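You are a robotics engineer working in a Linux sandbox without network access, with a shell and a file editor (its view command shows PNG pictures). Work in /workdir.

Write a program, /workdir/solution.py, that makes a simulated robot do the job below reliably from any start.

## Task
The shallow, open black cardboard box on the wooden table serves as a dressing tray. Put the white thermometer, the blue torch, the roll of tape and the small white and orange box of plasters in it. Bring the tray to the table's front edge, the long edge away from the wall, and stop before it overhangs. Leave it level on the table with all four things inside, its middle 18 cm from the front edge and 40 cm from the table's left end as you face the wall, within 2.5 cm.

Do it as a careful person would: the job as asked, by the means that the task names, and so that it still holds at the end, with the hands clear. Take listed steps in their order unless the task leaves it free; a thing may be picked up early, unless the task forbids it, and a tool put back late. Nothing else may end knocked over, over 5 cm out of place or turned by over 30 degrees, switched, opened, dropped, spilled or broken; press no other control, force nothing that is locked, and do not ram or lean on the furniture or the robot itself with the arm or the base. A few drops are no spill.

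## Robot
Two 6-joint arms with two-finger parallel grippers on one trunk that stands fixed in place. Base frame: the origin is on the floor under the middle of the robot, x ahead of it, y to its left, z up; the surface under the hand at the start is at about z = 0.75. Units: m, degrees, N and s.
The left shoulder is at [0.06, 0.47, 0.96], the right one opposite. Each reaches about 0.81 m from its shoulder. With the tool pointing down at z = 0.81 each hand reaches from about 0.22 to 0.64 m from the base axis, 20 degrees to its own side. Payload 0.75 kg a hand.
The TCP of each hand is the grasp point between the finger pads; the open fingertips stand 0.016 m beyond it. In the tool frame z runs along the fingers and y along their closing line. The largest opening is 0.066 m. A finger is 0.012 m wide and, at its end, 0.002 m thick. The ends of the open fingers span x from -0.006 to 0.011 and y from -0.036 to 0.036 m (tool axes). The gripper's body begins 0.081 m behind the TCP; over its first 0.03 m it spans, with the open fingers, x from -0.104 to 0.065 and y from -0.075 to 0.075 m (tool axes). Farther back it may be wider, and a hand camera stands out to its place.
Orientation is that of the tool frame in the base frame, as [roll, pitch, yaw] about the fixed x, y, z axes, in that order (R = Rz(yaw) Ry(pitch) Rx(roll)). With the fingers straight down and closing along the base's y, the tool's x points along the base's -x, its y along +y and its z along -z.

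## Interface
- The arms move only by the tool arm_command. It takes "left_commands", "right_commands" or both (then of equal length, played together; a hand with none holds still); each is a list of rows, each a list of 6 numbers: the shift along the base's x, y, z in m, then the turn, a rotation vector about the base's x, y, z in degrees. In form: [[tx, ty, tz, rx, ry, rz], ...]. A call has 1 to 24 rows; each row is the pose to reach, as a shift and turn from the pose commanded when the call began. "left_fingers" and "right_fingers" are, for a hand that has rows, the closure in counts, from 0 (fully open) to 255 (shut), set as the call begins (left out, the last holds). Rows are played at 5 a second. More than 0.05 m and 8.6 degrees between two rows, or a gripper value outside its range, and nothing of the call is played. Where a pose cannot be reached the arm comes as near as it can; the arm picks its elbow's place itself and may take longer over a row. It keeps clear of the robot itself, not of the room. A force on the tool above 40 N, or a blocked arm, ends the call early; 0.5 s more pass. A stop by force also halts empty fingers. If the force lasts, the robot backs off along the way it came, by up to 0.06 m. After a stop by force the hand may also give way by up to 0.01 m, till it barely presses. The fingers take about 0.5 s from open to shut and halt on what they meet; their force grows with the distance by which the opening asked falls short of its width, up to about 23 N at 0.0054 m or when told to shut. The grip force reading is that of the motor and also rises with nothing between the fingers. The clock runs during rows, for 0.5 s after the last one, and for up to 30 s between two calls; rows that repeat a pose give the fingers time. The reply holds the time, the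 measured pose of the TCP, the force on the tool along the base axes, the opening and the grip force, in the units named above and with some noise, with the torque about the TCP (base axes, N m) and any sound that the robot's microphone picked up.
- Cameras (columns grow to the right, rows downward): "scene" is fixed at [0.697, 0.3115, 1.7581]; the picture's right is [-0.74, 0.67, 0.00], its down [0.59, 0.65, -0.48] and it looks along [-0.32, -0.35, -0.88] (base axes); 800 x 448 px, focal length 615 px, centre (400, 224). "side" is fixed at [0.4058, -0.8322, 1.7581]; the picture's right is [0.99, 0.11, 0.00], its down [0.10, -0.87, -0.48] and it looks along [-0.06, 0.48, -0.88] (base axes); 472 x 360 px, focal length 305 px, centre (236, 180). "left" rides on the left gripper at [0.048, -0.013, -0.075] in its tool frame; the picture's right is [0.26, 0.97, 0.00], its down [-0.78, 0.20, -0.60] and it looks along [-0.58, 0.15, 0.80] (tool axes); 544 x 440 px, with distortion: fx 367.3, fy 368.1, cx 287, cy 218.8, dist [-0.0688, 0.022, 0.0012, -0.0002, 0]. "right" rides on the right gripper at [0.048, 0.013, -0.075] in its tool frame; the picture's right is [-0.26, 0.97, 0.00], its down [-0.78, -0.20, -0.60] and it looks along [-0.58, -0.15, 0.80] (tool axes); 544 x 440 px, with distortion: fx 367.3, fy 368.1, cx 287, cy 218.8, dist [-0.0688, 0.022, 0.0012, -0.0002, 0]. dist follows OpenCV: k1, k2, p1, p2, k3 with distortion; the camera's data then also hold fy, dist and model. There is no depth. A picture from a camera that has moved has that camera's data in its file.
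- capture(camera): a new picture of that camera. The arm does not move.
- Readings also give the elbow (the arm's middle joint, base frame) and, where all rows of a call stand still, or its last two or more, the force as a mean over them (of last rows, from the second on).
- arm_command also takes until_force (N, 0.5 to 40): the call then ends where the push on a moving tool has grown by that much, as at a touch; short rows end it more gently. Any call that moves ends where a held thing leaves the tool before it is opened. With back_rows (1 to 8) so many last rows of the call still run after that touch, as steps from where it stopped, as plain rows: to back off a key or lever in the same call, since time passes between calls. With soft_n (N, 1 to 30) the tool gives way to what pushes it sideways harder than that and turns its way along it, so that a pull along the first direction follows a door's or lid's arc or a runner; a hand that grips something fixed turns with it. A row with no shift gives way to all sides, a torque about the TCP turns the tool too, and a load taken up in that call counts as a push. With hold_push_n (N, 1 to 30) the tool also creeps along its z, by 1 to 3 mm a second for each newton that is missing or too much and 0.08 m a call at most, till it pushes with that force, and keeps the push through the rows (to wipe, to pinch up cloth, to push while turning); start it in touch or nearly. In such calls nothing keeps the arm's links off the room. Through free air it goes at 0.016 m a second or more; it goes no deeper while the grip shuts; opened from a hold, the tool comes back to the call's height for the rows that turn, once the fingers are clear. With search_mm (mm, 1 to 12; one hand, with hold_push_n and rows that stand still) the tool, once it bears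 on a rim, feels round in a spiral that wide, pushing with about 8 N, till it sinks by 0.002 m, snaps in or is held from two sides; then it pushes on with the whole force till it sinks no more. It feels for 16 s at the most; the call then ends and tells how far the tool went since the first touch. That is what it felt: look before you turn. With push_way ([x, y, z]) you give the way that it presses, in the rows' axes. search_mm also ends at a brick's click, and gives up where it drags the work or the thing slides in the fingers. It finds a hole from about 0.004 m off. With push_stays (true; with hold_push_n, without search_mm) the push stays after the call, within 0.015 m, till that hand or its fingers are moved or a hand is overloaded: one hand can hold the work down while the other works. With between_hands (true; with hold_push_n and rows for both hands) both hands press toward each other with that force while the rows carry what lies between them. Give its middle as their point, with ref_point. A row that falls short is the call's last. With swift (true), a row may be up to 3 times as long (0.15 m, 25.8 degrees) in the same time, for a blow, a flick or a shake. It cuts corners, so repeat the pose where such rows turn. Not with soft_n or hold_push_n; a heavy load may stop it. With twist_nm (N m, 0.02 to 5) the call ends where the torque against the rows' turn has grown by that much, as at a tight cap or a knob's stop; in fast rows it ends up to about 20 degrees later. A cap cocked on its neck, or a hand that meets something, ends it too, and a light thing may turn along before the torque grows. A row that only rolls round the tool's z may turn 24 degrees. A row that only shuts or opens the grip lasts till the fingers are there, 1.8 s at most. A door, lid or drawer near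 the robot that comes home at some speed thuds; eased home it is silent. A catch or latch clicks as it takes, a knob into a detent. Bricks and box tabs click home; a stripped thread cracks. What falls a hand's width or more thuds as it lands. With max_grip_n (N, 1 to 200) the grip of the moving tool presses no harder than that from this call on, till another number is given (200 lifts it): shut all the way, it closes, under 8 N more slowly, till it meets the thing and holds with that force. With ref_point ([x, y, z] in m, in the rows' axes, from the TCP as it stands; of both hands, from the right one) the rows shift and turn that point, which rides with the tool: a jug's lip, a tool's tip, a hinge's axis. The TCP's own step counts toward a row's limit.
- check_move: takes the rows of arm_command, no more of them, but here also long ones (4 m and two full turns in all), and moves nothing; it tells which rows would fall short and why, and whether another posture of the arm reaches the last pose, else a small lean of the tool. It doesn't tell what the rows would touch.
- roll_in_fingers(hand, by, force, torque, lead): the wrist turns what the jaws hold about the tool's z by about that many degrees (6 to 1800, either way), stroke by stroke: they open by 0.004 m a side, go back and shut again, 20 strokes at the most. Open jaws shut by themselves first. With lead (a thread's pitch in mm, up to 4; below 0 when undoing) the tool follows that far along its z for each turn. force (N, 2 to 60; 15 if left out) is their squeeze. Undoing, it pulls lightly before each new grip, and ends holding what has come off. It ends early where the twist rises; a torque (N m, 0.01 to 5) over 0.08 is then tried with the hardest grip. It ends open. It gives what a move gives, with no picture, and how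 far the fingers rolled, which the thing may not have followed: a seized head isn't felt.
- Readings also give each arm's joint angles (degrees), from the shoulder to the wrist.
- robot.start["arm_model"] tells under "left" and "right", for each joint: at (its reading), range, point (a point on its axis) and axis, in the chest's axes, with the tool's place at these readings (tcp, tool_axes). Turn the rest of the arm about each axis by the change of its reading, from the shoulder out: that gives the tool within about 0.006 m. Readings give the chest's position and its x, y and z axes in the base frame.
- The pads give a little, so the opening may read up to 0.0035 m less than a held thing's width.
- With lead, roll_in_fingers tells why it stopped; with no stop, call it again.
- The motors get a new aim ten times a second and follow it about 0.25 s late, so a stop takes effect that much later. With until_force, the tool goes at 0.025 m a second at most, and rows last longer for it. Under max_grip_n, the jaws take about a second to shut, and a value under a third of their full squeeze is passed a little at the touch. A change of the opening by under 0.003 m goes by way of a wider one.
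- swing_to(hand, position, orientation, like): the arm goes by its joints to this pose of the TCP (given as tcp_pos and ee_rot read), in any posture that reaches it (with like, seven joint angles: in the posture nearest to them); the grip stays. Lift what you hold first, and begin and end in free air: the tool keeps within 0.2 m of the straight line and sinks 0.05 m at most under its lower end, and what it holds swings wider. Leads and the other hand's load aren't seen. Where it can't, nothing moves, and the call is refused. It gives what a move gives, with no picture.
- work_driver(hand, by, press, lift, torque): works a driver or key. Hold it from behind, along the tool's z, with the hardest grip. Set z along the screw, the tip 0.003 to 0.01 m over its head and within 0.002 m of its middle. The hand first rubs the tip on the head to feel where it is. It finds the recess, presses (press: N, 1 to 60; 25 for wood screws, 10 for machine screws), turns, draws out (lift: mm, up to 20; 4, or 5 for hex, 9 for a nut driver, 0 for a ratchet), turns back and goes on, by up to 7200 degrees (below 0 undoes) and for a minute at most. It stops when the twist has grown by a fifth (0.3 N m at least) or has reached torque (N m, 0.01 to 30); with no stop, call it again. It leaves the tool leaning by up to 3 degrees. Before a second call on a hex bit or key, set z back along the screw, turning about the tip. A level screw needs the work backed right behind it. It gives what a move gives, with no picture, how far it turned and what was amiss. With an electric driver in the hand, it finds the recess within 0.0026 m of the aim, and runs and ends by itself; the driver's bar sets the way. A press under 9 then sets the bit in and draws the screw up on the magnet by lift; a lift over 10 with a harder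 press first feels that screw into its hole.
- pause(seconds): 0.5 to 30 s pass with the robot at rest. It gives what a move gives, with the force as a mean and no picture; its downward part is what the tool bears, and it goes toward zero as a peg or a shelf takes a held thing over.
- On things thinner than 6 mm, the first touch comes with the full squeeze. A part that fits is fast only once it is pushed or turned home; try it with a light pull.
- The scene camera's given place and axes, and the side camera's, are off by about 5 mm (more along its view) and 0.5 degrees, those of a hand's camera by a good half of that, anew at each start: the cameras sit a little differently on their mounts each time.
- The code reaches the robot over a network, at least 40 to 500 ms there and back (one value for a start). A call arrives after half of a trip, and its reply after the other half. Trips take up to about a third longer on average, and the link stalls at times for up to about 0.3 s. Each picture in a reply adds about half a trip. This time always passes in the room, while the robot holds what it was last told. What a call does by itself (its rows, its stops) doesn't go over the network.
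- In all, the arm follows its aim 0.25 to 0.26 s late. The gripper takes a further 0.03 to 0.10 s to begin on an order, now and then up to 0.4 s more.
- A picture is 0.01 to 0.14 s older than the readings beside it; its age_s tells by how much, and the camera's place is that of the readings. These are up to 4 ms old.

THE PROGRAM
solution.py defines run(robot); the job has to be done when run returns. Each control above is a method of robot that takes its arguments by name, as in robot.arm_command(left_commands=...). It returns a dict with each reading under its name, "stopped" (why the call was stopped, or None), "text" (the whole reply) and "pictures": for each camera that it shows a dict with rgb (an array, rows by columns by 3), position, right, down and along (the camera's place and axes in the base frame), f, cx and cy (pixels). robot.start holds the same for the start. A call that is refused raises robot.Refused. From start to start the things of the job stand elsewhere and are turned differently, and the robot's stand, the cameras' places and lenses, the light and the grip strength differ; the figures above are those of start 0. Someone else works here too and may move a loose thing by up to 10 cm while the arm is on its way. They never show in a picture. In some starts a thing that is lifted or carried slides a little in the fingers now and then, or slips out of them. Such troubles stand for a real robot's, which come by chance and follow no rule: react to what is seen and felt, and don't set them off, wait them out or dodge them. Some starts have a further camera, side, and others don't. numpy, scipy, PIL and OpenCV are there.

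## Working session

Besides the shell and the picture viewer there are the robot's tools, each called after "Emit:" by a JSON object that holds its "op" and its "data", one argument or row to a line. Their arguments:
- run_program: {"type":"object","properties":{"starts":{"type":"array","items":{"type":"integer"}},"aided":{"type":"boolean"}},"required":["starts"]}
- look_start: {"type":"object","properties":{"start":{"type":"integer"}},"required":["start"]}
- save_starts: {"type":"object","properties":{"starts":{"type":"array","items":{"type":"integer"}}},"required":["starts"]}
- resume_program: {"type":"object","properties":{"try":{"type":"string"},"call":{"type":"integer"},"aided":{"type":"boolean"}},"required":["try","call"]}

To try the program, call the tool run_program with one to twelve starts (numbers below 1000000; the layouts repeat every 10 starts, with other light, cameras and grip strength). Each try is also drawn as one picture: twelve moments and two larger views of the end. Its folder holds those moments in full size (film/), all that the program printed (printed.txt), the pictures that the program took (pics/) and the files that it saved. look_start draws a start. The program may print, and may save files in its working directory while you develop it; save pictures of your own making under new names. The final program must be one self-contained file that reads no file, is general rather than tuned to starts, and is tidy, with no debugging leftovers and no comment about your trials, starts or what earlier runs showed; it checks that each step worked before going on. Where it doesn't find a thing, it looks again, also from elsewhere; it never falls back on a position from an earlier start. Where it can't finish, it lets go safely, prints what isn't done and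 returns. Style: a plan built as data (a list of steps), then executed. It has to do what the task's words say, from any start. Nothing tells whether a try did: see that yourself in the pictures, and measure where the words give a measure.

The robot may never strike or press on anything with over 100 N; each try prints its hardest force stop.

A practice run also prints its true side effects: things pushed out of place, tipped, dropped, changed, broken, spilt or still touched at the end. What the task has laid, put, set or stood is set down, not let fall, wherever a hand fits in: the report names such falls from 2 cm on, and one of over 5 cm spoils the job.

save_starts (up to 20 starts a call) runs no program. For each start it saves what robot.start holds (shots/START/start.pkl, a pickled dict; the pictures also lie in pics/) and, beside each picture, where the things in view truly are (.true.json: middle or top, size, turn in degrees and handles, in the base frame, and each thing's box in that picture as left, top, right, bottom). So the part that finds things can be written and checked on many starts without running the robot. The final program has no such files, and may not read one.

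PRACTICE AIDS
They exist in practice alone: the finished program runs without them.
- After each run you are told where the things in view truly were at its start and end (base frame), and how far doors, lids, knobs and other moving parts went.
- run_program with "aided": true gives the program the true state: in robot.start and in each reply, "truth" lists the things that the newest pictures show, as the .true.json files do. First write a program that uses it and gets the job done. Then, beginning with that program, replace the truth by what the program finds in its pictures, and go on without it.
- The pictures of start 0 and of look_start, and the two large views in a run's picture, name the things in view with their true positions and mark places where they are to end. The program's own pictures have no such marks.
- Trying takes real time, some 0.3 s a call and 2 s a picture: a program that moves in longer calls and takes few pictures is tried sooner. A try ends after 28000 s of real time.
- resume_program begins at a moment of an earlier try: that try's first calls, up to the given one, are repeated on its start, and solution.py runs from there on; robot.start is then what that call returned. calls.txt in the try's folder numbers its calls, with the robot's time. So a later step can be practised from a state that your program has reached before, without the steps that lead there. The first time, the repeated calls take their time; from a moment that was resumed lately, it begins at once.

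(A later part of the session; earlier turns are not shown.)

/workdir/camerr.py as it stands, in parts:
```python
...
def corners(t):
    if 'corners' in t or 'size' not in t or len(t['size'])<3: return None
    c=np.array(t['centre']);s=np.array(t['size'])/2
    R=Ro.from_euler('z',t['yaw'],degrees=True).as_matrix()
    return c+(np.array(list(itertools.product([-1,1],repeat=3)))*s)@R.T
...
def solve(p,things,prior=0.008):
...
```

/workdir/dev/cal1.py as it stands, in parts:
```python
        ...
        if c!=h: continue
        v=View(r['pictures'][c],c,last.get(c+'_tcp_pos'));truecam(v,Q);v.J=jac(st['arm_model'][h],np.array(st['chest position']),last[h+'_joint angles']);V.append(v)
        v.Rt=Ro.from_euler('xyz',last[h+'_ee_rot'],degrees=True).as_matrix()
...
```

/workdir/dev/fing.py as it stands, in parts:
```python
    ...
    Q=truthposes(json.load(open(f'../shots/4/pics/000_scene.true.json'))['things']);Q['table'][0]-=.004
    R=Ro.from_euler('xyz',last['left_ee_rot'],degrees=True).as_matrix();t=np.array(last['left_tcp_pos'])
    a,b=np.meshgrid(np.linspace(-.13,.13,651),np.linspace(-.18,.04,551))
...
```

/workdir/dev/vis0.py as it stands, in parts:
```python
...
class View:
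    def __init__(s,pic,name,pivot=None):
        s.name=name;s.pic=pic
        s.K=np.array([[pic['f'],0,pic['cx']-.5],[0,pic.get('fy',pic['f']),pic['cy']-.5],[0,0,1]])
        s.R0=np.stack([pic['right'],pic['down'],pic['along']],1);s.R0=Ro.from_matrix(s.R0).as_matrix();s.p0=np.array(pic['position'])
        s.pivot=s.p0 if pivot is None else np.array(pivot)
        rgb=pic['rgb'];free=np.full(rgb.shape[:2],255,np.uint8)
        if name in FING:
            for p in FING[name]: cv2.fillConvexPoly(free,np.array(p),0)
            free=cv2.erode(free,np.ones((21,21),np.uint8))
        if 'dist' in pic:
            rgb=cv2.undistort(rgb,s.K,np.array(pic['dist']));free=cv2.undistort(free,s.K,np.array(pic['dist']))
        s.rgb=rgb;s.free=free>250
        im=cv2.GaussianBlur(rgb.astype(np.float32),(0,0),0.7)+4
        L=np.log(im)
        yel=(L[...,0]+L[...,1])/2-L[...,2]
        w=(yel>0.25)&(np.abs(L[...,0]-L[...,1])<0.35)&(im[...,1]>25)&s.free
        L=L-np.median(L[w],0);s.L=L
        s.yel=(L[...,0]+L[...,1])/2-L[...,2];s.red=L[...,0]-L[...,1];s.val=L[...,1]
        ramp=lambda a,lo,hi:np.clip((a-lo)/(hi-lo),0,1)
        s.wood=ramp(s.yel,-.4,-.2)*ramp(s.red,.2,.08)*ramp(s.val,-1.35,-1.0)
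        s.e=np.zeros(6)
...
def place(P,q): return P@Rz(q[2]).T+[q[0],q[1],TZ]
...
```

```bash
mkdir -p /workdir/src; cd /workdir/src; cat > p1_geometry.py <<'E'
"""Load the dressing tray with four things, then slide it to its place near the table's front edge.

The hand cameras do all the seeing. Outline models of the table, the tray and the things are fitted
to their pictures, which also corrects the arms' readings. Grips and resting places are chosen by a
search over a model of the gripper, and every step is checked before the next one begins.
"""
import itertools
from dataclasses import dataclass, replace

import cv2
import numpy as np
from scipy.spatial import ConvexHull
from scipy.spatial.transform import Rotation

HANDS = ("left", "right")
SIDE = {"left": 1.0, "right": -1.0}
UP = np.array([0.0, 0.0, 1.0])

TABLE_Z = 0.75
TABLE_SIZE = (0.705, 1.2)
TRAY_SIZE = (0.26, 0.15, 0.085)
TRAY_WALL = 0.003
TRAY_FLOOR_Z = TABLE_Z + 0.004
RIM_Z = TABLE_Z + TRAY_SIZE[2]
STAND = ((-0.25, 0.182), (-0.6, 0.6), (0.783, 0.834))

GOAL_FROM_FRONT = 0.18
GOAL_FROM_LEFT = 0.40
GOAL_TOLERANCE = 0.025


class Trouble(Exception):
    """A step cannot go on as planned."""


# ---------------------------------------------------------------- geometry

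def unit(v):
    return v / np.maximum(np.linalg.norm(v, axis=-1, keepdims=True), 1e-9)


def dot(a, b):
    return (a * b).sum(-1)


def wrap(angle, period=2 * np.pi):
    return (angle + period / 2) % period - period / 2


def ramp(value, zero, one):
    return np.clip((value - zero) / (one - zero), 0.0, 1.0)


def vector(x, y, z):
    return np.stack(np.broadcast_arrays(x, y, z), -1).astype(float)


def turn(rotvec):
    return Rotation.from_rotvec(rotvec).as_matrix()


def turn_z(angle):
    return turn(vector(0, 0, angle))


def turn_vector(axes):
    return Rotation.from_matrix(axes).as_rotvec()


@dataclass
class Pose:
    """A position and axes (as columns); both may have a leading axis of candidates."""
    p: np.ndarray
    axes: np.ndarray

    def __matmul__(self, other):
        return Pose(self.p + (self.axes @ other.p[..., None])[..., 0], self.axes @ other.axes)

    def __getitem__(self, index):
        return Pose(self.p[index], self.axes[index])

    def inverse(self):
        back = np.swapaxes(self.axes, -1, -2)
        return Pose(-(back @ self.p[..., None])[..., 0], back)

    def to_outer(self, points):
        return points @ np.swapaxes(self.axes, -1, -2) + self.p[..., None, :]

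    def to_inner(self, points):
        return (points - self.p[..., None, :]) @ self.axes

    def shifted(self, by):
        return Pose(self.p + by, self.axes)

    def nudged(self, error, pivot):
        """The pose after a small shift and turn (six numbers) about a pivot."""
        spin = turn(error[3:])
        return Pose(pivot + spin @ (self.p - pivot) + error[:3], spin @ self.axes)


FINGERS_DOWN = np.diag([-1.0, 1.0, -1.0])


def tool_pose(p, heading, lean=(0.0, 0.0)):
    """The hand camera faces along heading; the fingers lean from straight down toward lean (x, y)."""
    lean = np.asarray(lean, float)
    return Pose(np.asarray(p, float), turn(vector(lean[..., 1], -lean[..., 0], 0)) @ turn_z(heading) @ FINGERS_DOWN)


def heading_and_lean(pose):
    fingers = pose.axes[..., 2]
    lean = unit(fingers[..., :2]) * np.arccos(np.clip(-fingers[..., 2:], -1, 1))
    upright = turn(vector(-lean[..., 1], lean[..., 0], 0)) @ pose.axes
    return np.arctan2(-upright[..., 1, 0], -upright[..., 0, 0]), lean


def box_distance(points, middle, half):
    """Signed distance from points to an axis-parallel box."""
    over = np.abs(points - middle) - half
    return np.linalg.norm(np.maximum(over, 0), axis=-1) + np.minimum(over.max(-1), 0)


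class ArmModel:
    """An arm's reach, and the error of its readings: joint offsets, a shift and the camera's seat."""
    REACH = (0.2, 0.594)
    WRIST_BEND = np.radians([25, 121])
    WRIST_ROLL = np.radians(166)
    SPREAD = np.r_[np.radians([1.2, 0.6, 0.6, 3, 2.5, 2.5]), [0.004] * 3, [0.002] * 3, np.radians([0.3] * 3)]

    def __init__(self, hand, start):
        model = start["arm_model"][hand]
        shoulder, elbow, wrist = np.array(model["point"])[[1, 3, 5]]
        self.shoulder = shoulder + start["chest position"]
        self.upper, self.fore, self.palm = np.linalg.norm([elbow - shoulder, wrist - elbow, model["tcp"] - wrist], axis=1)
        self.offsets = np.zeros(len(self.SPREAD))
        self.usual = self.jacobian(tool_pose([0.35, 0.15 * SIDE[hand], 0.9], 0.0))[:3]

    def links(self, pose):
        """Elbow, wrist, the axis of the elbow, and the axis of the wrist's hinge."""
        wrist = pose.p - self.palm * pose.axes[..., 2]
        line = wrist - self.shoulder
        span = np.linalg.norm(line, axis=-1, keepdims=True)
        across = unit(np.cross(UP, line))
        cos = np.clip((self.upper ** 2 + span ** 2 - self.fore ** 2) / (2 * self.upper * span), -1, 1)
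        elbow = self.shoulder + self.upper * (cos * line + np.sqrt(1 - cos ** 2) * np.cross(line, across)) / span
        return elbow, wrist, across, unit(np.cross(wrist - elbow, pose.axes[..., 2]))

    def shortfall(self, pose):
        """How far a pose lies beyond the arm's range, roughly in metres; zero within it."""
        elbow, wrist, _, hinge = self.links(pose)
        span = np.linalg.norm(wrist - self.shoulder, axis=-1)
        bend = np.arccos(np.clip(dot(unit(wrist - elbow), pose.axes[..., 2]), -1, 1))
        roll = np.arccos(np.clip(dot(hinge, pose.axes[..., 1]), -1, 1))
        return (np.abs(span - np.clip(span, *self.REACH)) + 0.1 * np.abs(bend - np.clip(bend, *self.WRIST_BEND))
                + 0.1 * np.maximum(roll - self.WRIST_ROLL, 0))

    def bearing(self, p):
        return np.arctan2(p[..., 1] - self.shoulder[1], p[..., 0] - self.shoulder[0])

    def jacobian(self, pose):
        elbow, wrist, across, hinge = self.links(pose)
        axes = np.array([UP, across, across, unit(wrist - elbow), hinge, pose.axes[:, 2]])
        points = np.array([self.shoulder, self.shoulder, elbow, wrist, wrist, wrist])
        return np.vstack([np.cross(axes, pose.p - points).T, axes.T])

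    def error_matrix(self, pose):
        """From the offsets to the hand camera's error, as a shift and a turn about the TCP."""
        matrix = np.zeros((6, len(self.SPREAD)))
        matrix[:, :6] = self.jacobian(pose)
        matrix[:3, :6] -= self.usual
        matrix[:3, 6:9] = np.eye(3)
        matrix[:3, 9:12] = matrix[3:, 12:] = pose.axes
        return matrix

    def tool_error(self, pose):
        return self.error_matrix(pose)[:, :9] @ self.offsets[:9]

    def true_pose(self, reading):
        return reading.nudged(self.tool_error(reading), reading.p)

    def reading_for(self, pose):
        reading = pose
        for _ in range(3):
            reading = pose.nudged(-self.tool_error(reading), pose.p)
        return reading


def read_pose(reply, hand):
    return Pose(np.array(reply[hand + "_tcp_pos"], float),
                Rotation.from_euler("xyz", reply[hand + "_ee_rot"], degrees=True).as_matrix())


E
cat > p2_shapes.py <<'E'
# ---------------------------------------------------------------- shapes

def slab(xs, widths, zs):
    return np.array([(x, side * w / 2, z) for x, w in zip(xs, widths) for side in (-1, 1) for z in zs])


def block(length, width, height):
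    return slab((-length / 2, length / 2), (width, width), (0, height))


def rod(xs, radii):
    """A round piece that lies along x."""
    around = np.arange(16) * np.pi / 8
    return np.vstack([vector(x, r * np.cos(around), r + r * np.sin(around)) for x, r in zip(xs, radii)])


class Shape:
    """One way in which a thing can rest: convex parts with colours, the origin under its middle."""

    def __init__(self, parts, spacing, mark=None, period=np.pi):
        self.period = period
        self.mark = mark
        self.corners = np.vstack([corners for _, corners in parts])
        self.low, self.high = self.corners.min(0), self.corners.max(0)
        self.hulls = [ConvexHull(corners) for _, corners in parts]
        self.edge, self.tangent, self.left_face, self.right_face = self.sample_edges(spacing)
        rng = np.random.default_rng(0)
        self.inner = {}
        for (colour, _), hull in zip(parts, self.hulls):
            points = rng.uniform(hull.min_bound, hull.max_bound, (600, 3))
            points = points[self.depth(hull, points) > 0.0005]
            self.inner[colour] = np.vstack([self.inner.get(colour, points[:0]), points])
        self.inner = {colour: rng.permutation(points)[:40] for colour, points in self.inner.items()}
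        outward = unit((self.left_face + self.right_face) * [1, 1, 0])
        self.outer = rng.permutation((self.edge + spacing * outward)[outward.any(1)])[:60]

    @staticmethod
    def depth(hull, points):
        return -(points @ hull.equations[:, :3].T + hull.equations[:, 3]).max(-1)

    def sample_edges(self, spacing):
        rows = []
        for hull in self.hulls:
            others = [other for other in self.hulls if other is not hull]
            for face, corner in itertools.product(range(len(hull.simplices)), range(3)):
                beside = hull.neighbors[face, corner]
                normals = hull.equations[[face, beside], :3]
                if beside < face or normals[0] @ normals[1] > 0.9999:
                    continue
                a, b = hull.points[np.delete(hull.simplices[face], corner)]
                count = max(1, round(np.linalg.norm(b - a) / spacing))
                ends = normals[np.abs(normals[:, 0]) > 0.99]
                for share in (np.arange(count) + 0.5) / count:
                    point = a + share * (b - a)
                    if not any((self.depth(other, point + 0.002 * ends) > -0.0015).any() for other in others):
                        rows.append([point, unit(b - a), *normals])
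        return np.array(rows).transpose(1, 0, 2)


SHAPES = {
    "table": {"level": Shape([("wood", block(*TABLE_SIZE, 0.02) - [0, 0, 0.02])], 0.015)},
    "tray": {"level": Shape([("dark", block(*TRAY_SIZE))], 0.009)},
    "thermometer": {"lying": Shape([
        ("white", slab((-0.0645, 0.004), (0.018, 0.02), (0.001, 0.009))),
        ("white", slab((0.004, 0.028), (0.02, 0.009), (0.001, 0.009))),
        ("blue", slab((0.028, 0.0645), (0.006, 0.003), (0.003, 0.007)))], 0.004, period=2 * np.pi)},
    "torch": {"lying": Shape([
        ("blue", rod((0.036, 0.065), (0.018, 0.018)) + [0, 0, 0.0005]),
        ("blue", rod((0.02, 0.036), (0.015, 0.018)) + [0, 0, 0.0012]),
        ("blue", rod((-0.018, 0.02), (0.015, 0.015)) + [0, 0, 0.002]),
        ("dark", rod((-0.056, -0.018), (0.015, 0.015)) + [0, 0, 0.0007]),
        ("blue", rod((-0.065, -0.056), (0.015, 0.015)))], 0.006, period=2 * np.pi)},
    "tape": {
        "lying": Shape([("pink", (rod((0, 0.024), (0.018, 0.018)) - [0, 0, 0.018])[:, [1, 2, 0]])], 0.006, period=0.1),
        "on edge": Shape([("pink", rod((-0.012, 0.012), (0.018, 0.018)))], 0.006)},
    "plasters": {
        "standing": Shape([("white", block(0.070, 0.024, 0.104))], 0.006, mark="orange"),
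        "on edge": Shape([("white", block(0.104, 0.024, 0.070))], 0.006, mark="orange"),
        "lying": Shape([("white", block(0.104, 0.070, 0.024))], 0.006, mark="orange")},
}


@dataclass(eq=False)
class Item:
    """Where a thing rests, and how."""
    name: str
    rest: str
    place: np.ndarray
    floor: float = TABLE_Z

    @property
    def shape(self):
        return SHAPES[self.name][self.rest]

    @property
    def pose(self):
        return Pose(vector(*self.place[:2], self.floor), turn_z(self.place[2]))

    @property
    def middle(self):
        return vector(*self.place[:2], self.floor + self.shape.high[2] / 2)

    @property
    def in_tray(self):
        return self.floor > TABLE_Z


E
cat > p3_vision.py <<'E'
# ---------------------------------------------------------------- seeing

OPEN_FINGERS_IN_PICTURE = {
    "left": ([(0, 88), (174, 102), (172, 146), (25, 440), (0, 440)],
             [(402, 160), (544, 232), (544, 440), (425, 440), (382, 192)]),
    "right": ([(0, 258), (163, 166), (183, 198), (135, 440), (0, 440)],
              [(398, 104), (544, 118), (544, 440), (530, 440), (398, 150)]),
}


def sample(image, pixels):
    flat = pixels.reshape(-1, 2).astype(np.float32)
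    table = np.resize(flat, (len(flat) // 1024 + 1, 1024, 2))
    values = cv2.remap(image, table, None, cv2.INTER_LINEAR, borderValue=0)
    return values.reshape(-1, *image.shape[2:])[:len(flat)].reshape(*pixels.shape[:-1], *image.shape[2:])


def grown(image, pixels):
    return cv2.dilate(image, cv2.getStructuringElement(cv2.MORPH_ELLIPSE, (2 * pixels + 1,) * 2))


class View:
    """A hand camera's picture without distortion, sorted into colours, with the camera's pose."""
    SPREAD = np.r_[[0.0012] * 3, np.radians([0.25] * 3)]

    def __init__(self, hand, picture, reading, model, wood=None):
        self.hand, self.model, self.pivot = hand, model, reading.p
        self.error_matrix = model.error_matrix(reading)
        self.own_error = np.zeros(6)
        axes = np.stack([picture["right"], picture["down"], picture["along"]], 1)
        self.told = Pose(np.array(picture["position"], float), turn(turn_vector(axes)))
        self.focal = np.array([picture["f"], picture.get("fy", picture["f"])])
        self.centre = np.array([picture["cx"], picture["cy"]]) - 0.5
        lens = np.vstack([np.c_[np.diag(self.focal), self.centre], UP])
        distortion = np.array(picture.get("dist", np.zeros(5)), float)
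        fingers = np.zeros(picture["rgb"].shape[:2], np.uint8)
        for outline in OPEN_FINGERS_IN_PICTURE[hand]:
            cv2.fillConvexPoly(fingers, np.array(outline), 1)
        self.clear = (cv2.undistort(1.0 - grown(fingers, 10), lens, distortion) > 0.99).astype(np.float32)
        self.rgb = cv2.GaussianBlur(cv2.undistort(picture["rgb"], lens, distortion).astype(np.float32), (0, 0), 0.7) + 4
        self.sort_colours(wood)
        self.update()

    def sort_colours(self, known_wood):
        """Colours are judged as ratios to the wood's, which cancels the light and its tint."""
        red, green, blue = np.log(self.rgb).transpose(2, 0, 1)
        tones = np.stack([(red + green) / 2 - blue, red - green, green])
        woody = (tones[0] > 0.25) & (np.abs(tones[1]) < 0.35) & (green > np.log(25)) & (self.clear > 0)
        enough = woody.sum() > 6000 or known_wood is None
        self.wood = np.median(tones[:, woody], 1) if enough and woody.any() else known_wood
        if self.wood is None:
            raise Trouble("the table is not in the picture")
        yellow, warm, light = tones - self.wood[:, None, None].astype(np.float32)
        wood = ramp(yellow, -0.42, -0.22) * ramp(warm, 0.18, 0.08) * ramp(light, -1.35, -1.0)
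        blue = ramp(warm + yellow / 2, -0.55, -0.75) * ramp(light, -1.3, -1.0)
        pink = ramp(warm, 0.06, 0.16) * ramp(yellow, 0.1, -0.1) * ramp(light, -1.5, -1.2)
        plain = (1 - wood) * (1 - blue) * (1 - pink)
        bright = ramp(light, -0.7, -0.35)
        orange = ramp(warm + yellow / 2, -0.12, 0.1) * ramp(warm, -0.02, 0.1) * ramp(light, -0.25, 0.05)
        self.colour = {"wood": wood, "blue": grown(blue, 1), "pink": grown(pink, 2), "white": plain * bright,
                       "dark": plain * (1 - bright), "orange": orange}

    def update(self):
        self.camera = self.told.nudged(self.error_matrix @ self.model.offsets + self.own_error, self.pivot)

    def project(self, points):
        local = (points - self.camera.p) @ self.camera.axes
        return np.clip(local[..., :2] / np.maximum(local[..., 2:], 1e-3) * self.focal + self.centre, -1e4, 1e4)

    def sees(self, points, tray=None):
        """1 where points lie in the picture's free part and not behind the robot's stand or a tray's wall."""
        seen = sample(self.clear, self.project(points)) > 0.99
        sight = self.camera.p - points
        for z in STAND[2]:
            crossing = points + sight * ((z - points[..., 2]) / sight[..., 2])[..., None]
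            seen &= (crossing[..., 0] > STAND[0][1]) | (np.abs(crossing[..., 1]) > STAND[1][1]) | (points[..., 2] > z)
        if tray is not None:
            share = np.maximum((RIM_Z - points[..., 2]) / sight[..., 2], 0)
            crossing = tray.pose.to_inner(points + sight * share[..., None])
            seen &= (np.abs(crossing[..., :2]) < np.array(TRAY_SIZE[:2]) / 2 - 0.005).all(-1)
        return seen

    def evidence(self, colour, points, tray=None):
        """How well points show a colour (None: the ground), and how far they can be judged at all.

        On the table anything dark may be hiding a thing; within the tray dark is the ground."""
        pixels = self.project(points)
        weight = self.sees(points, tray).astype(np.float32)
        if colour is None:
            colour = "wood" if tray is None else "dark"
        if tray is None and colour != "dark":
            weight *= 1 - 0.8 * sample(self.colour["dark"], pixels)
        return np.minimum(sample(self.colour[colour], pixels), weight), weight

    def outline(self, item, reach, tray=None):
        """Edge points of the item's outline found within reach pixels of where they are expected.

        Gives the model's points, their pixels, the outline's normals, and the number that could be seen."""
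        shape, pose = item.shape, item.pose
        eye = pose.to_inner(self.camera.p[None])[0]
        sight = shape.edge - eye
        on_outline = np.flatnonzero(dot(shape.left_face, sight) * dot(shape.right_face, sight) < 0)
        points = pose.to_outer(shape.edge[on_outline])
        seen = self.sees(points, tray)
        if item.name == "table":
            seen &= self.sees(points - [0.0012 * reach, 0, 0]) | (points[:, 0] > item.place[0])
        chosen, points = on_outline[seen], points[seen]
        if not len(chosen):
            return shape.edge[:0], np.zeros((0, 2)), np.zeros((0, 2)), 0.0
        pixels = self.project(points)
        along = self.project(points + 1e-3 * shape.tangent[chosen] @ pose.axes.T) - pixels
        outward = self.project(points + 1e-3 * (shape.left_face + shape.right_face)[chosen] @ pose.axes.T) - pixels
        normals = unit(along[:, ::-1] * [1, -1])
        normals *= np.sign(dot(normals, outward))[:, None]
        steps = np.arange(-reach - 3, reach + 4)
        lines = pixels[:, None] + steps[:, None] * normals[:, None]
        ground = sample(self.colour["wood" if tray is None else "dark"], lines)
        if item.name == "table":
            ground = 1 - ground
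        clear = sample(self.clear, lines) > 0.99
        rise = (ground[:, 5:-1] + ground[:, 6:] - ground[:, 1:-5] - ground[:, :-6]) / 2 * clear[:, 6:] * clear[:, :-6]
        rgb = sample(self.rgb, lines)
        slope = np.linalg.norm(rgb[:, 4:-2] - rgb[:, 2:-4], axis=2)
        merit = (rise > 0.5) * slope * np.exp(-0.5 * (steps[3:-3] / reach) ** 2)
        best = merit.argmax(1)
        rows = np.flatnonzero((merit.max(1) > 0) & (best > 0) & (best < 2 * reach))
        before, at, after = (slope[rows, best[rows] + k] for k in (-1, 0, 1))
        offset = best[rows] - reach + np.clip((before - after) / 2 / np.minimum(before - 2 * at + after, -1e-6), -0.5, 0.5)
        open_to_view = np.maximum(ground[:, -1] * clear[:, -1], 0.25)
        open_to_view[rows] = 1
        return shape.edge[chosen[rows]], pixels[rows] + offset[:, None] * normals[rows], normals[rows], open_to_view.sum()

    def linearise(self, item, local, pixels, normals):
        """Residuals of found edge points, and their slopes by the item's place and the camera's error."""
        points = item.pose.to_outer(local)
        seen = (points - self.camera.p) @ self.camera.axes
        scaled = normals * self.focal / seen[:, 2:]
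        slope = np.c_[scaled, -dot(scaled, seen[:, :2] / seen[:, 2:])] @ self.camera.axes.T
        by_place = np.c_[slope[:, :2], np.cross(points - item.pose.p, slope)[:, 2]]
        by_camera = -np.c_[slope, np.cross(points - self.pivot, slope)]
        return dot(self.project(points) - pixels, normals), by_place, by_camera


def edge_weights(residuals, reach):
    scale = max(1.0, reach / 4)
    return 1 / (1 + (residuals / scale) ** 2) / (1.5 * scale) ** 2


def fit(item, views, tray=None, reaches=(10, 6, 4, 3)):
    """The item moved so that its outline meets the edges in the views."""
    item = replace(item, place=item.place.copy())
    for reach in reaches:
        found = [(view, view.outline(item, reach, tray)[:3]) for view in views]
        for _ in range(2):
            normal, pull = np.diag([0.01, 0.01, 0.15]) ** 2, np.zeros(3)
            normal = np.linalg.inv(normal)
            for view, edges in found:
                residuals, slopes, _ = view.linearise(item, *edges)
                weighted = slopes.T * edge_weights(residuals, reach)
                normal, pull = normal + weighted @ slopes, pull + weighted @ residuals
            item.place -= np.linalg.solve(normal, pull)
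    return item


def calibrate(views, items, reaches):
    """Adjusts the arms' offsets, the views' own errors and the items' places together."""
    models = list({view.hand: view.model for view in views}.values())
    blocks = ([(model.offsets, model.SPREAD, 1) for model in models] + [(view.own_error, view.SPREAD, 1) for view in views]
              + [(item.place, np.array([0.03, 0.03, 0.2]), 0) for item in items])
    ends = np.cumsum([len(values) for values, _, _ in blocks])
    columns = {id(values): np.arange(end - len(values), end) for (values, _, _), end in zip(blocks, ends)}
    prior = np.concatenate([spread for _, spread, _ in blocks]) ** -2.0
    for reach in reaches:
        found = [(view, item, view.outline(item, reach)[:3]) for view in views for item in items]
        for _ in range(3):
            normal = np.diag(prior)
            pull = prior * np.concatenate([values * tied for values, _, tied in blocks])
            for view, item, edges in found:
                residuals, by_place, by_camera = view.linearise(item, *edges)
                slopes = np.c_[by_camera @ view.error_matrix, by_camera, by_place]
                index = np.concatenate([columns[id(v)] for v in (view.model.offsets, view.own_error, item.place)])
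                weighted = slopes.T * edge_weights(residuals, reach)
                normal[np.ix_(index, index)] += weighted @ slopes
                pull[index] += weighted @ residuals
            step = np.linalg.solve(normal, pull)
            for values, _, _ in blocks:
                values -= step[columns[id(values)]]
            for view in views:
                view.update()


def outline_match(item, views, tray=None):
    """The share of the item's visible outline that meets an edge, and the number of points that do."""
    met = expected = 0.0
    for view in views:
        *edges, count = view.outline(item, 5, tray)
        slack = 1.5 + 0.0012 * view.focal[0] / np.linalg.norm(item.middle - view.camera.p)
        met += (np.abs(view.linearise(item, *edges)[0]) < slack).sum()
        expected += count
    return met / (expected + 3), met


def likeness(item, views, tray=None):
    """From 0 to 1: how well the views bear out that the item is there."""
    def share(colour, points):
        shown, weight = np.sum([view.evidence(colour, points, tray) for view in views], (0, 2))
        return shown / (weight + 0.15 * len(points))

    colours = min(share(colour, item.pose.to_outer(points)) for colour, points in item.shape.inner.items() if colour != "dark" or item.name == "tray")
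    merit = outline_match(item, views, tray)[0] * min(1.0, colours / 0.6)
    if item.shape.mark:
        merit *= 0.7 + 0.3 * min(1.0, share(item.shape.mark, item.pose.to_outer(item.shape.inner["white"])) / 0.02)
    return merit


def scan(views, name, rest, area, cell, yaws, tray=None, count=4):
    """The few places in an area at which the thing's colours and the ground round it fit best."""
    shape, floor = SHAPES[name][rest], TABLE_Z if tray is None else TRAY_FLOOR_Z
    pad = int(np.linalg.norm(shape.outer[:, :2], axis=1).max() / cell) + 2
    xs, ys = (np.arange(low - pad * cell, high + (pad + 1) * cell, cell) for low, high in area)
    levels = shape.low[2] + (shape.high[2] - shape.low[2]) * np.array([0.5] if shape.high[2] < 0.04 else [0.1, 0.5, 0.9])
    probes = [*shape.inner.items(), ("dark" if name == "table" else None, shape.outer)]
    layers = []
    for colour, points in probes:
        nearest = np.abs(points[:, 2:] - levels).argmin(1)
        for level in np.unique(nearest):
            grid = vector(xs[:, None], ys, floor + levels[level])
            if name == "table":
                wood = np.array([(2 * sample(v.colour["wood"], v.project(grid)) - 1) * v.sees(grid) for v in views])
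                layer = wood.mean(0) * (1 if colour == "wood" else -1)
            else:
                shown, weight = np.sum([view.evidence(colour, grid, tray) for view in views], 0)
                layer = (2 * shown - weight) / (weight + 0.3)
            layers.append((layer.astype(np.float32) / len(points), points[nearest == level]))
    size = len(xs) - 2 * pad, len(ys) - 2 * pad
    scores = np.zeros((len(yaws), *size), np.float32)
    for score, yaw in zip(scores, yaws):
        for layer, points in layers:
            for i, j in pad + np.round(points @ turn_z(yaw).T / cell).astype(int)[:, :2]:
                score += layer[i:i + size[0], j:j + size[1]]
    items = []
    for _ in range(count):
        k, i, j = np.unravel_index(scores.argmax(), scores.shape)
        items.append(Item(name, rest, np.array([xs[pad + i], ys[pad + j], yaws[k]]), floor))
        near = (np.hypot(xs[pad:-pad, None] - xs[pad + i], ys[pad:-pad] - ys[pad + j]) < 0.02)
        scores[(np.abs(wrap(yaws - yaws[k], shape.period)) < 0.6)[:, None, None] & near] = -np.inf
    return items


def search(views, name, area, tray=None):
    """The best match for a thing in an area, in any way of resting, with its likeness."""
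    cell = 0.006 if name == "tray" else 0.003
    items = [fit(guess, views, tray) for rest, shape in SHAPES[name].items()
             for guess in scan(views, name, rest, area, cell, np.arange(0, shape.period - 0.01, np.pi / 18), tray)]
    merits = [likeness(item, views, tray) for item in items]
    return items[int(np.argmax(merits))], max(merits)


E
cd ../dev; cat > lib.py <<'E'
import glob,pickle,json,sys,time
import numpy as np,cv2
cv2.setNumThreads(1)
exec(compile(''.join(open(f).read() for f in sorted(glob.glob('/workdir/src/p*.py'))),'sol','exec'),globals())
np.set_printoptions(precision=1,suppress=True,linewidth=170)
NAMES={'digital thermometer':'thermometer','pocket torch':'torch','plaster tape roll':'tape','box of fabric plasters':'plasters','black shoe box':'tray'}
def truth(s):
    q={}
    for t in json.load(open(f'/workdir/shots/{s%10}/pics/000_scene.true.json'))['things']:
        if t['name'] in NAMES: q[NAMES[t['name']]]=np.r_[t['centre'][:2],np.radians(t['yaw'])]
        if t['name']=='table front strip': q['table']=np.array([t['top'][0]-.1263+TABLE_SIZE[0]/2,t['top'][1],0])
    return q
def show(v,items,tray=None):
    im=(255*(np.clip(v.rgb-4,0,255)[:,:,::-1]/255.)**.6).astype(np.uint8).copy()
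    for it in items:
        if it is None: continue
        sh=it.shape;eye=it.pose.to_inner(v.camera.p[None])[0];s=sh.edge-eye
        P=it.pose.to_outer(sh.edge[dot(sh.left_face,s)*dot(sh.right_face,s)<0])
        for u in v.project(P): cv2.circle(im,tuple(np.round(u).astype(int)),1,(0,0,255),-1)
    return im
def classes(v):
    c=v.colour;im=0
    for k,col in dict(wood=(0,110,110),blue=(255,0,0),pink=(200,0,255),white=(230,230,230),dark=(0,0,0),orange=(0,255,0)).items(): im=im+c[k][...,None]*np.array(col)*(1 if k!='white' else (1-c['orange'][...,None]))
    return np.clip(im*(0.5+.5*v.clear[...,None]),0,255).astype(np.uint8)
def sheet(ims,cols,sc=1,out='/workdir/m0.png'):
    ims=[cv2.resize(i,None,fx=sc,fy=sc,interpolation=cv2.INTER_AREA) for i in ims]
    while len(ims)%cols: ims.append(ims[0]*0)
    cv2.imwrite(out,np.vstack([np.hstack(ims[i:i+cols]) for i in range(0,len(ims),cols)]))
E
cat > t1.py <<'E'
from lib import *
def load(s,keep=range(6)):
    l=pickle.load(open(glob.glob(f'../runs/*_start{s}/log.pkl')[0],'rb'))
    M={h:ArmModel(h,l[0][2]) for h in HANDS}
    return [View(c,r['pictures'][c],read_pose(last,c),M[c]) for i,(c,last,r) in enumerate(l) if i//2 in keep],M
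if __name__=='__main__':
  for s in map(int,sys.argv[1:]):
    t0=time.time();V,M=load(s);T=truth(s)
    table=scan(V,'table','level',((.4,.7),(-.5,0.1)),.01,np.radians([-6,-3,0,3,6]),count=1)[0]
    tray=scan(V,'tray','level',((.25,.7),(-.4,.35)),.008,np.arange(18)*np.pi/18,count=1)[0]
    err=lambda it:np.r_[(it.place-T[it.name])[:2]*1e3,np.degrees(wrap(it.place[2]-T[it.name][2],it.shape.period))]
    print(s,'init',err(table),err(tray),end=' ')
    calibrate(V,[table,tray],(40,30,20,12,8,5,3))
    print('cal',err(table),err(tray),'match %.2f %.2f'%(outline_match(table,V)[0],outline_match(tray,V)[0]),'t %.1f'%(time.time()-t0))
    I=[]
    for n in('thermometer','torch','tape','plasters'):
        it,m=search(V,n,((.17,.65),(-.55,.48)));I.append(it);print('   ',n[:5],it.rest,'%.2f'%m,end='')
    calibrate(V,[table,tray]+I,(5,3,3))
    print('\n   ',*[err(i) for i in [table,tray]+I],'t %.1f'%(time.time()-t0))
  sheet([show(v,[table,tray]+I) for v in V[0::2]+V[1::2]]+[classes(v) for v in V[0::2]+V[1::2]],6,.58)
E
python3 t1.py 60 61
```

```text
60 init [ 1.8 20.   0. ] [-17.  -7.  10.] cal [-1.5  6.9  0.3] [-0.2  2.7  0.3] match 0.80 0.93 t 0.6
    therm lying 0.81    torch lying 0.81    tape lying 0.88    plast lying 0.50
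    [-1.   7.7  0.3] [0.2 3.3 0.3] [0.7 2.3 0.7] [-1.4  2.   0.7] [-0.4  2.2  2.6] [ 323.4 -441.1   25.8] t 3.7
61 init [-58.2  40.   -3. ] [-24.  -1.  10.] cal [5.  7.4 0.8] [0.8 2.5 0.8] match 0.69 0.92 t 0.6
    therm lying 0.87    torch lying 0.83    tape lying 0.85    plast standing 0.32
    [7.4 6.7 0.8] [1.5 3.  0.8] [ 5.7 -2.6  0.8] [-3.   4.1  0.2] [ 1.8 -2.3  0.8] [-0.2  1.3  1.6] t 3.8
```

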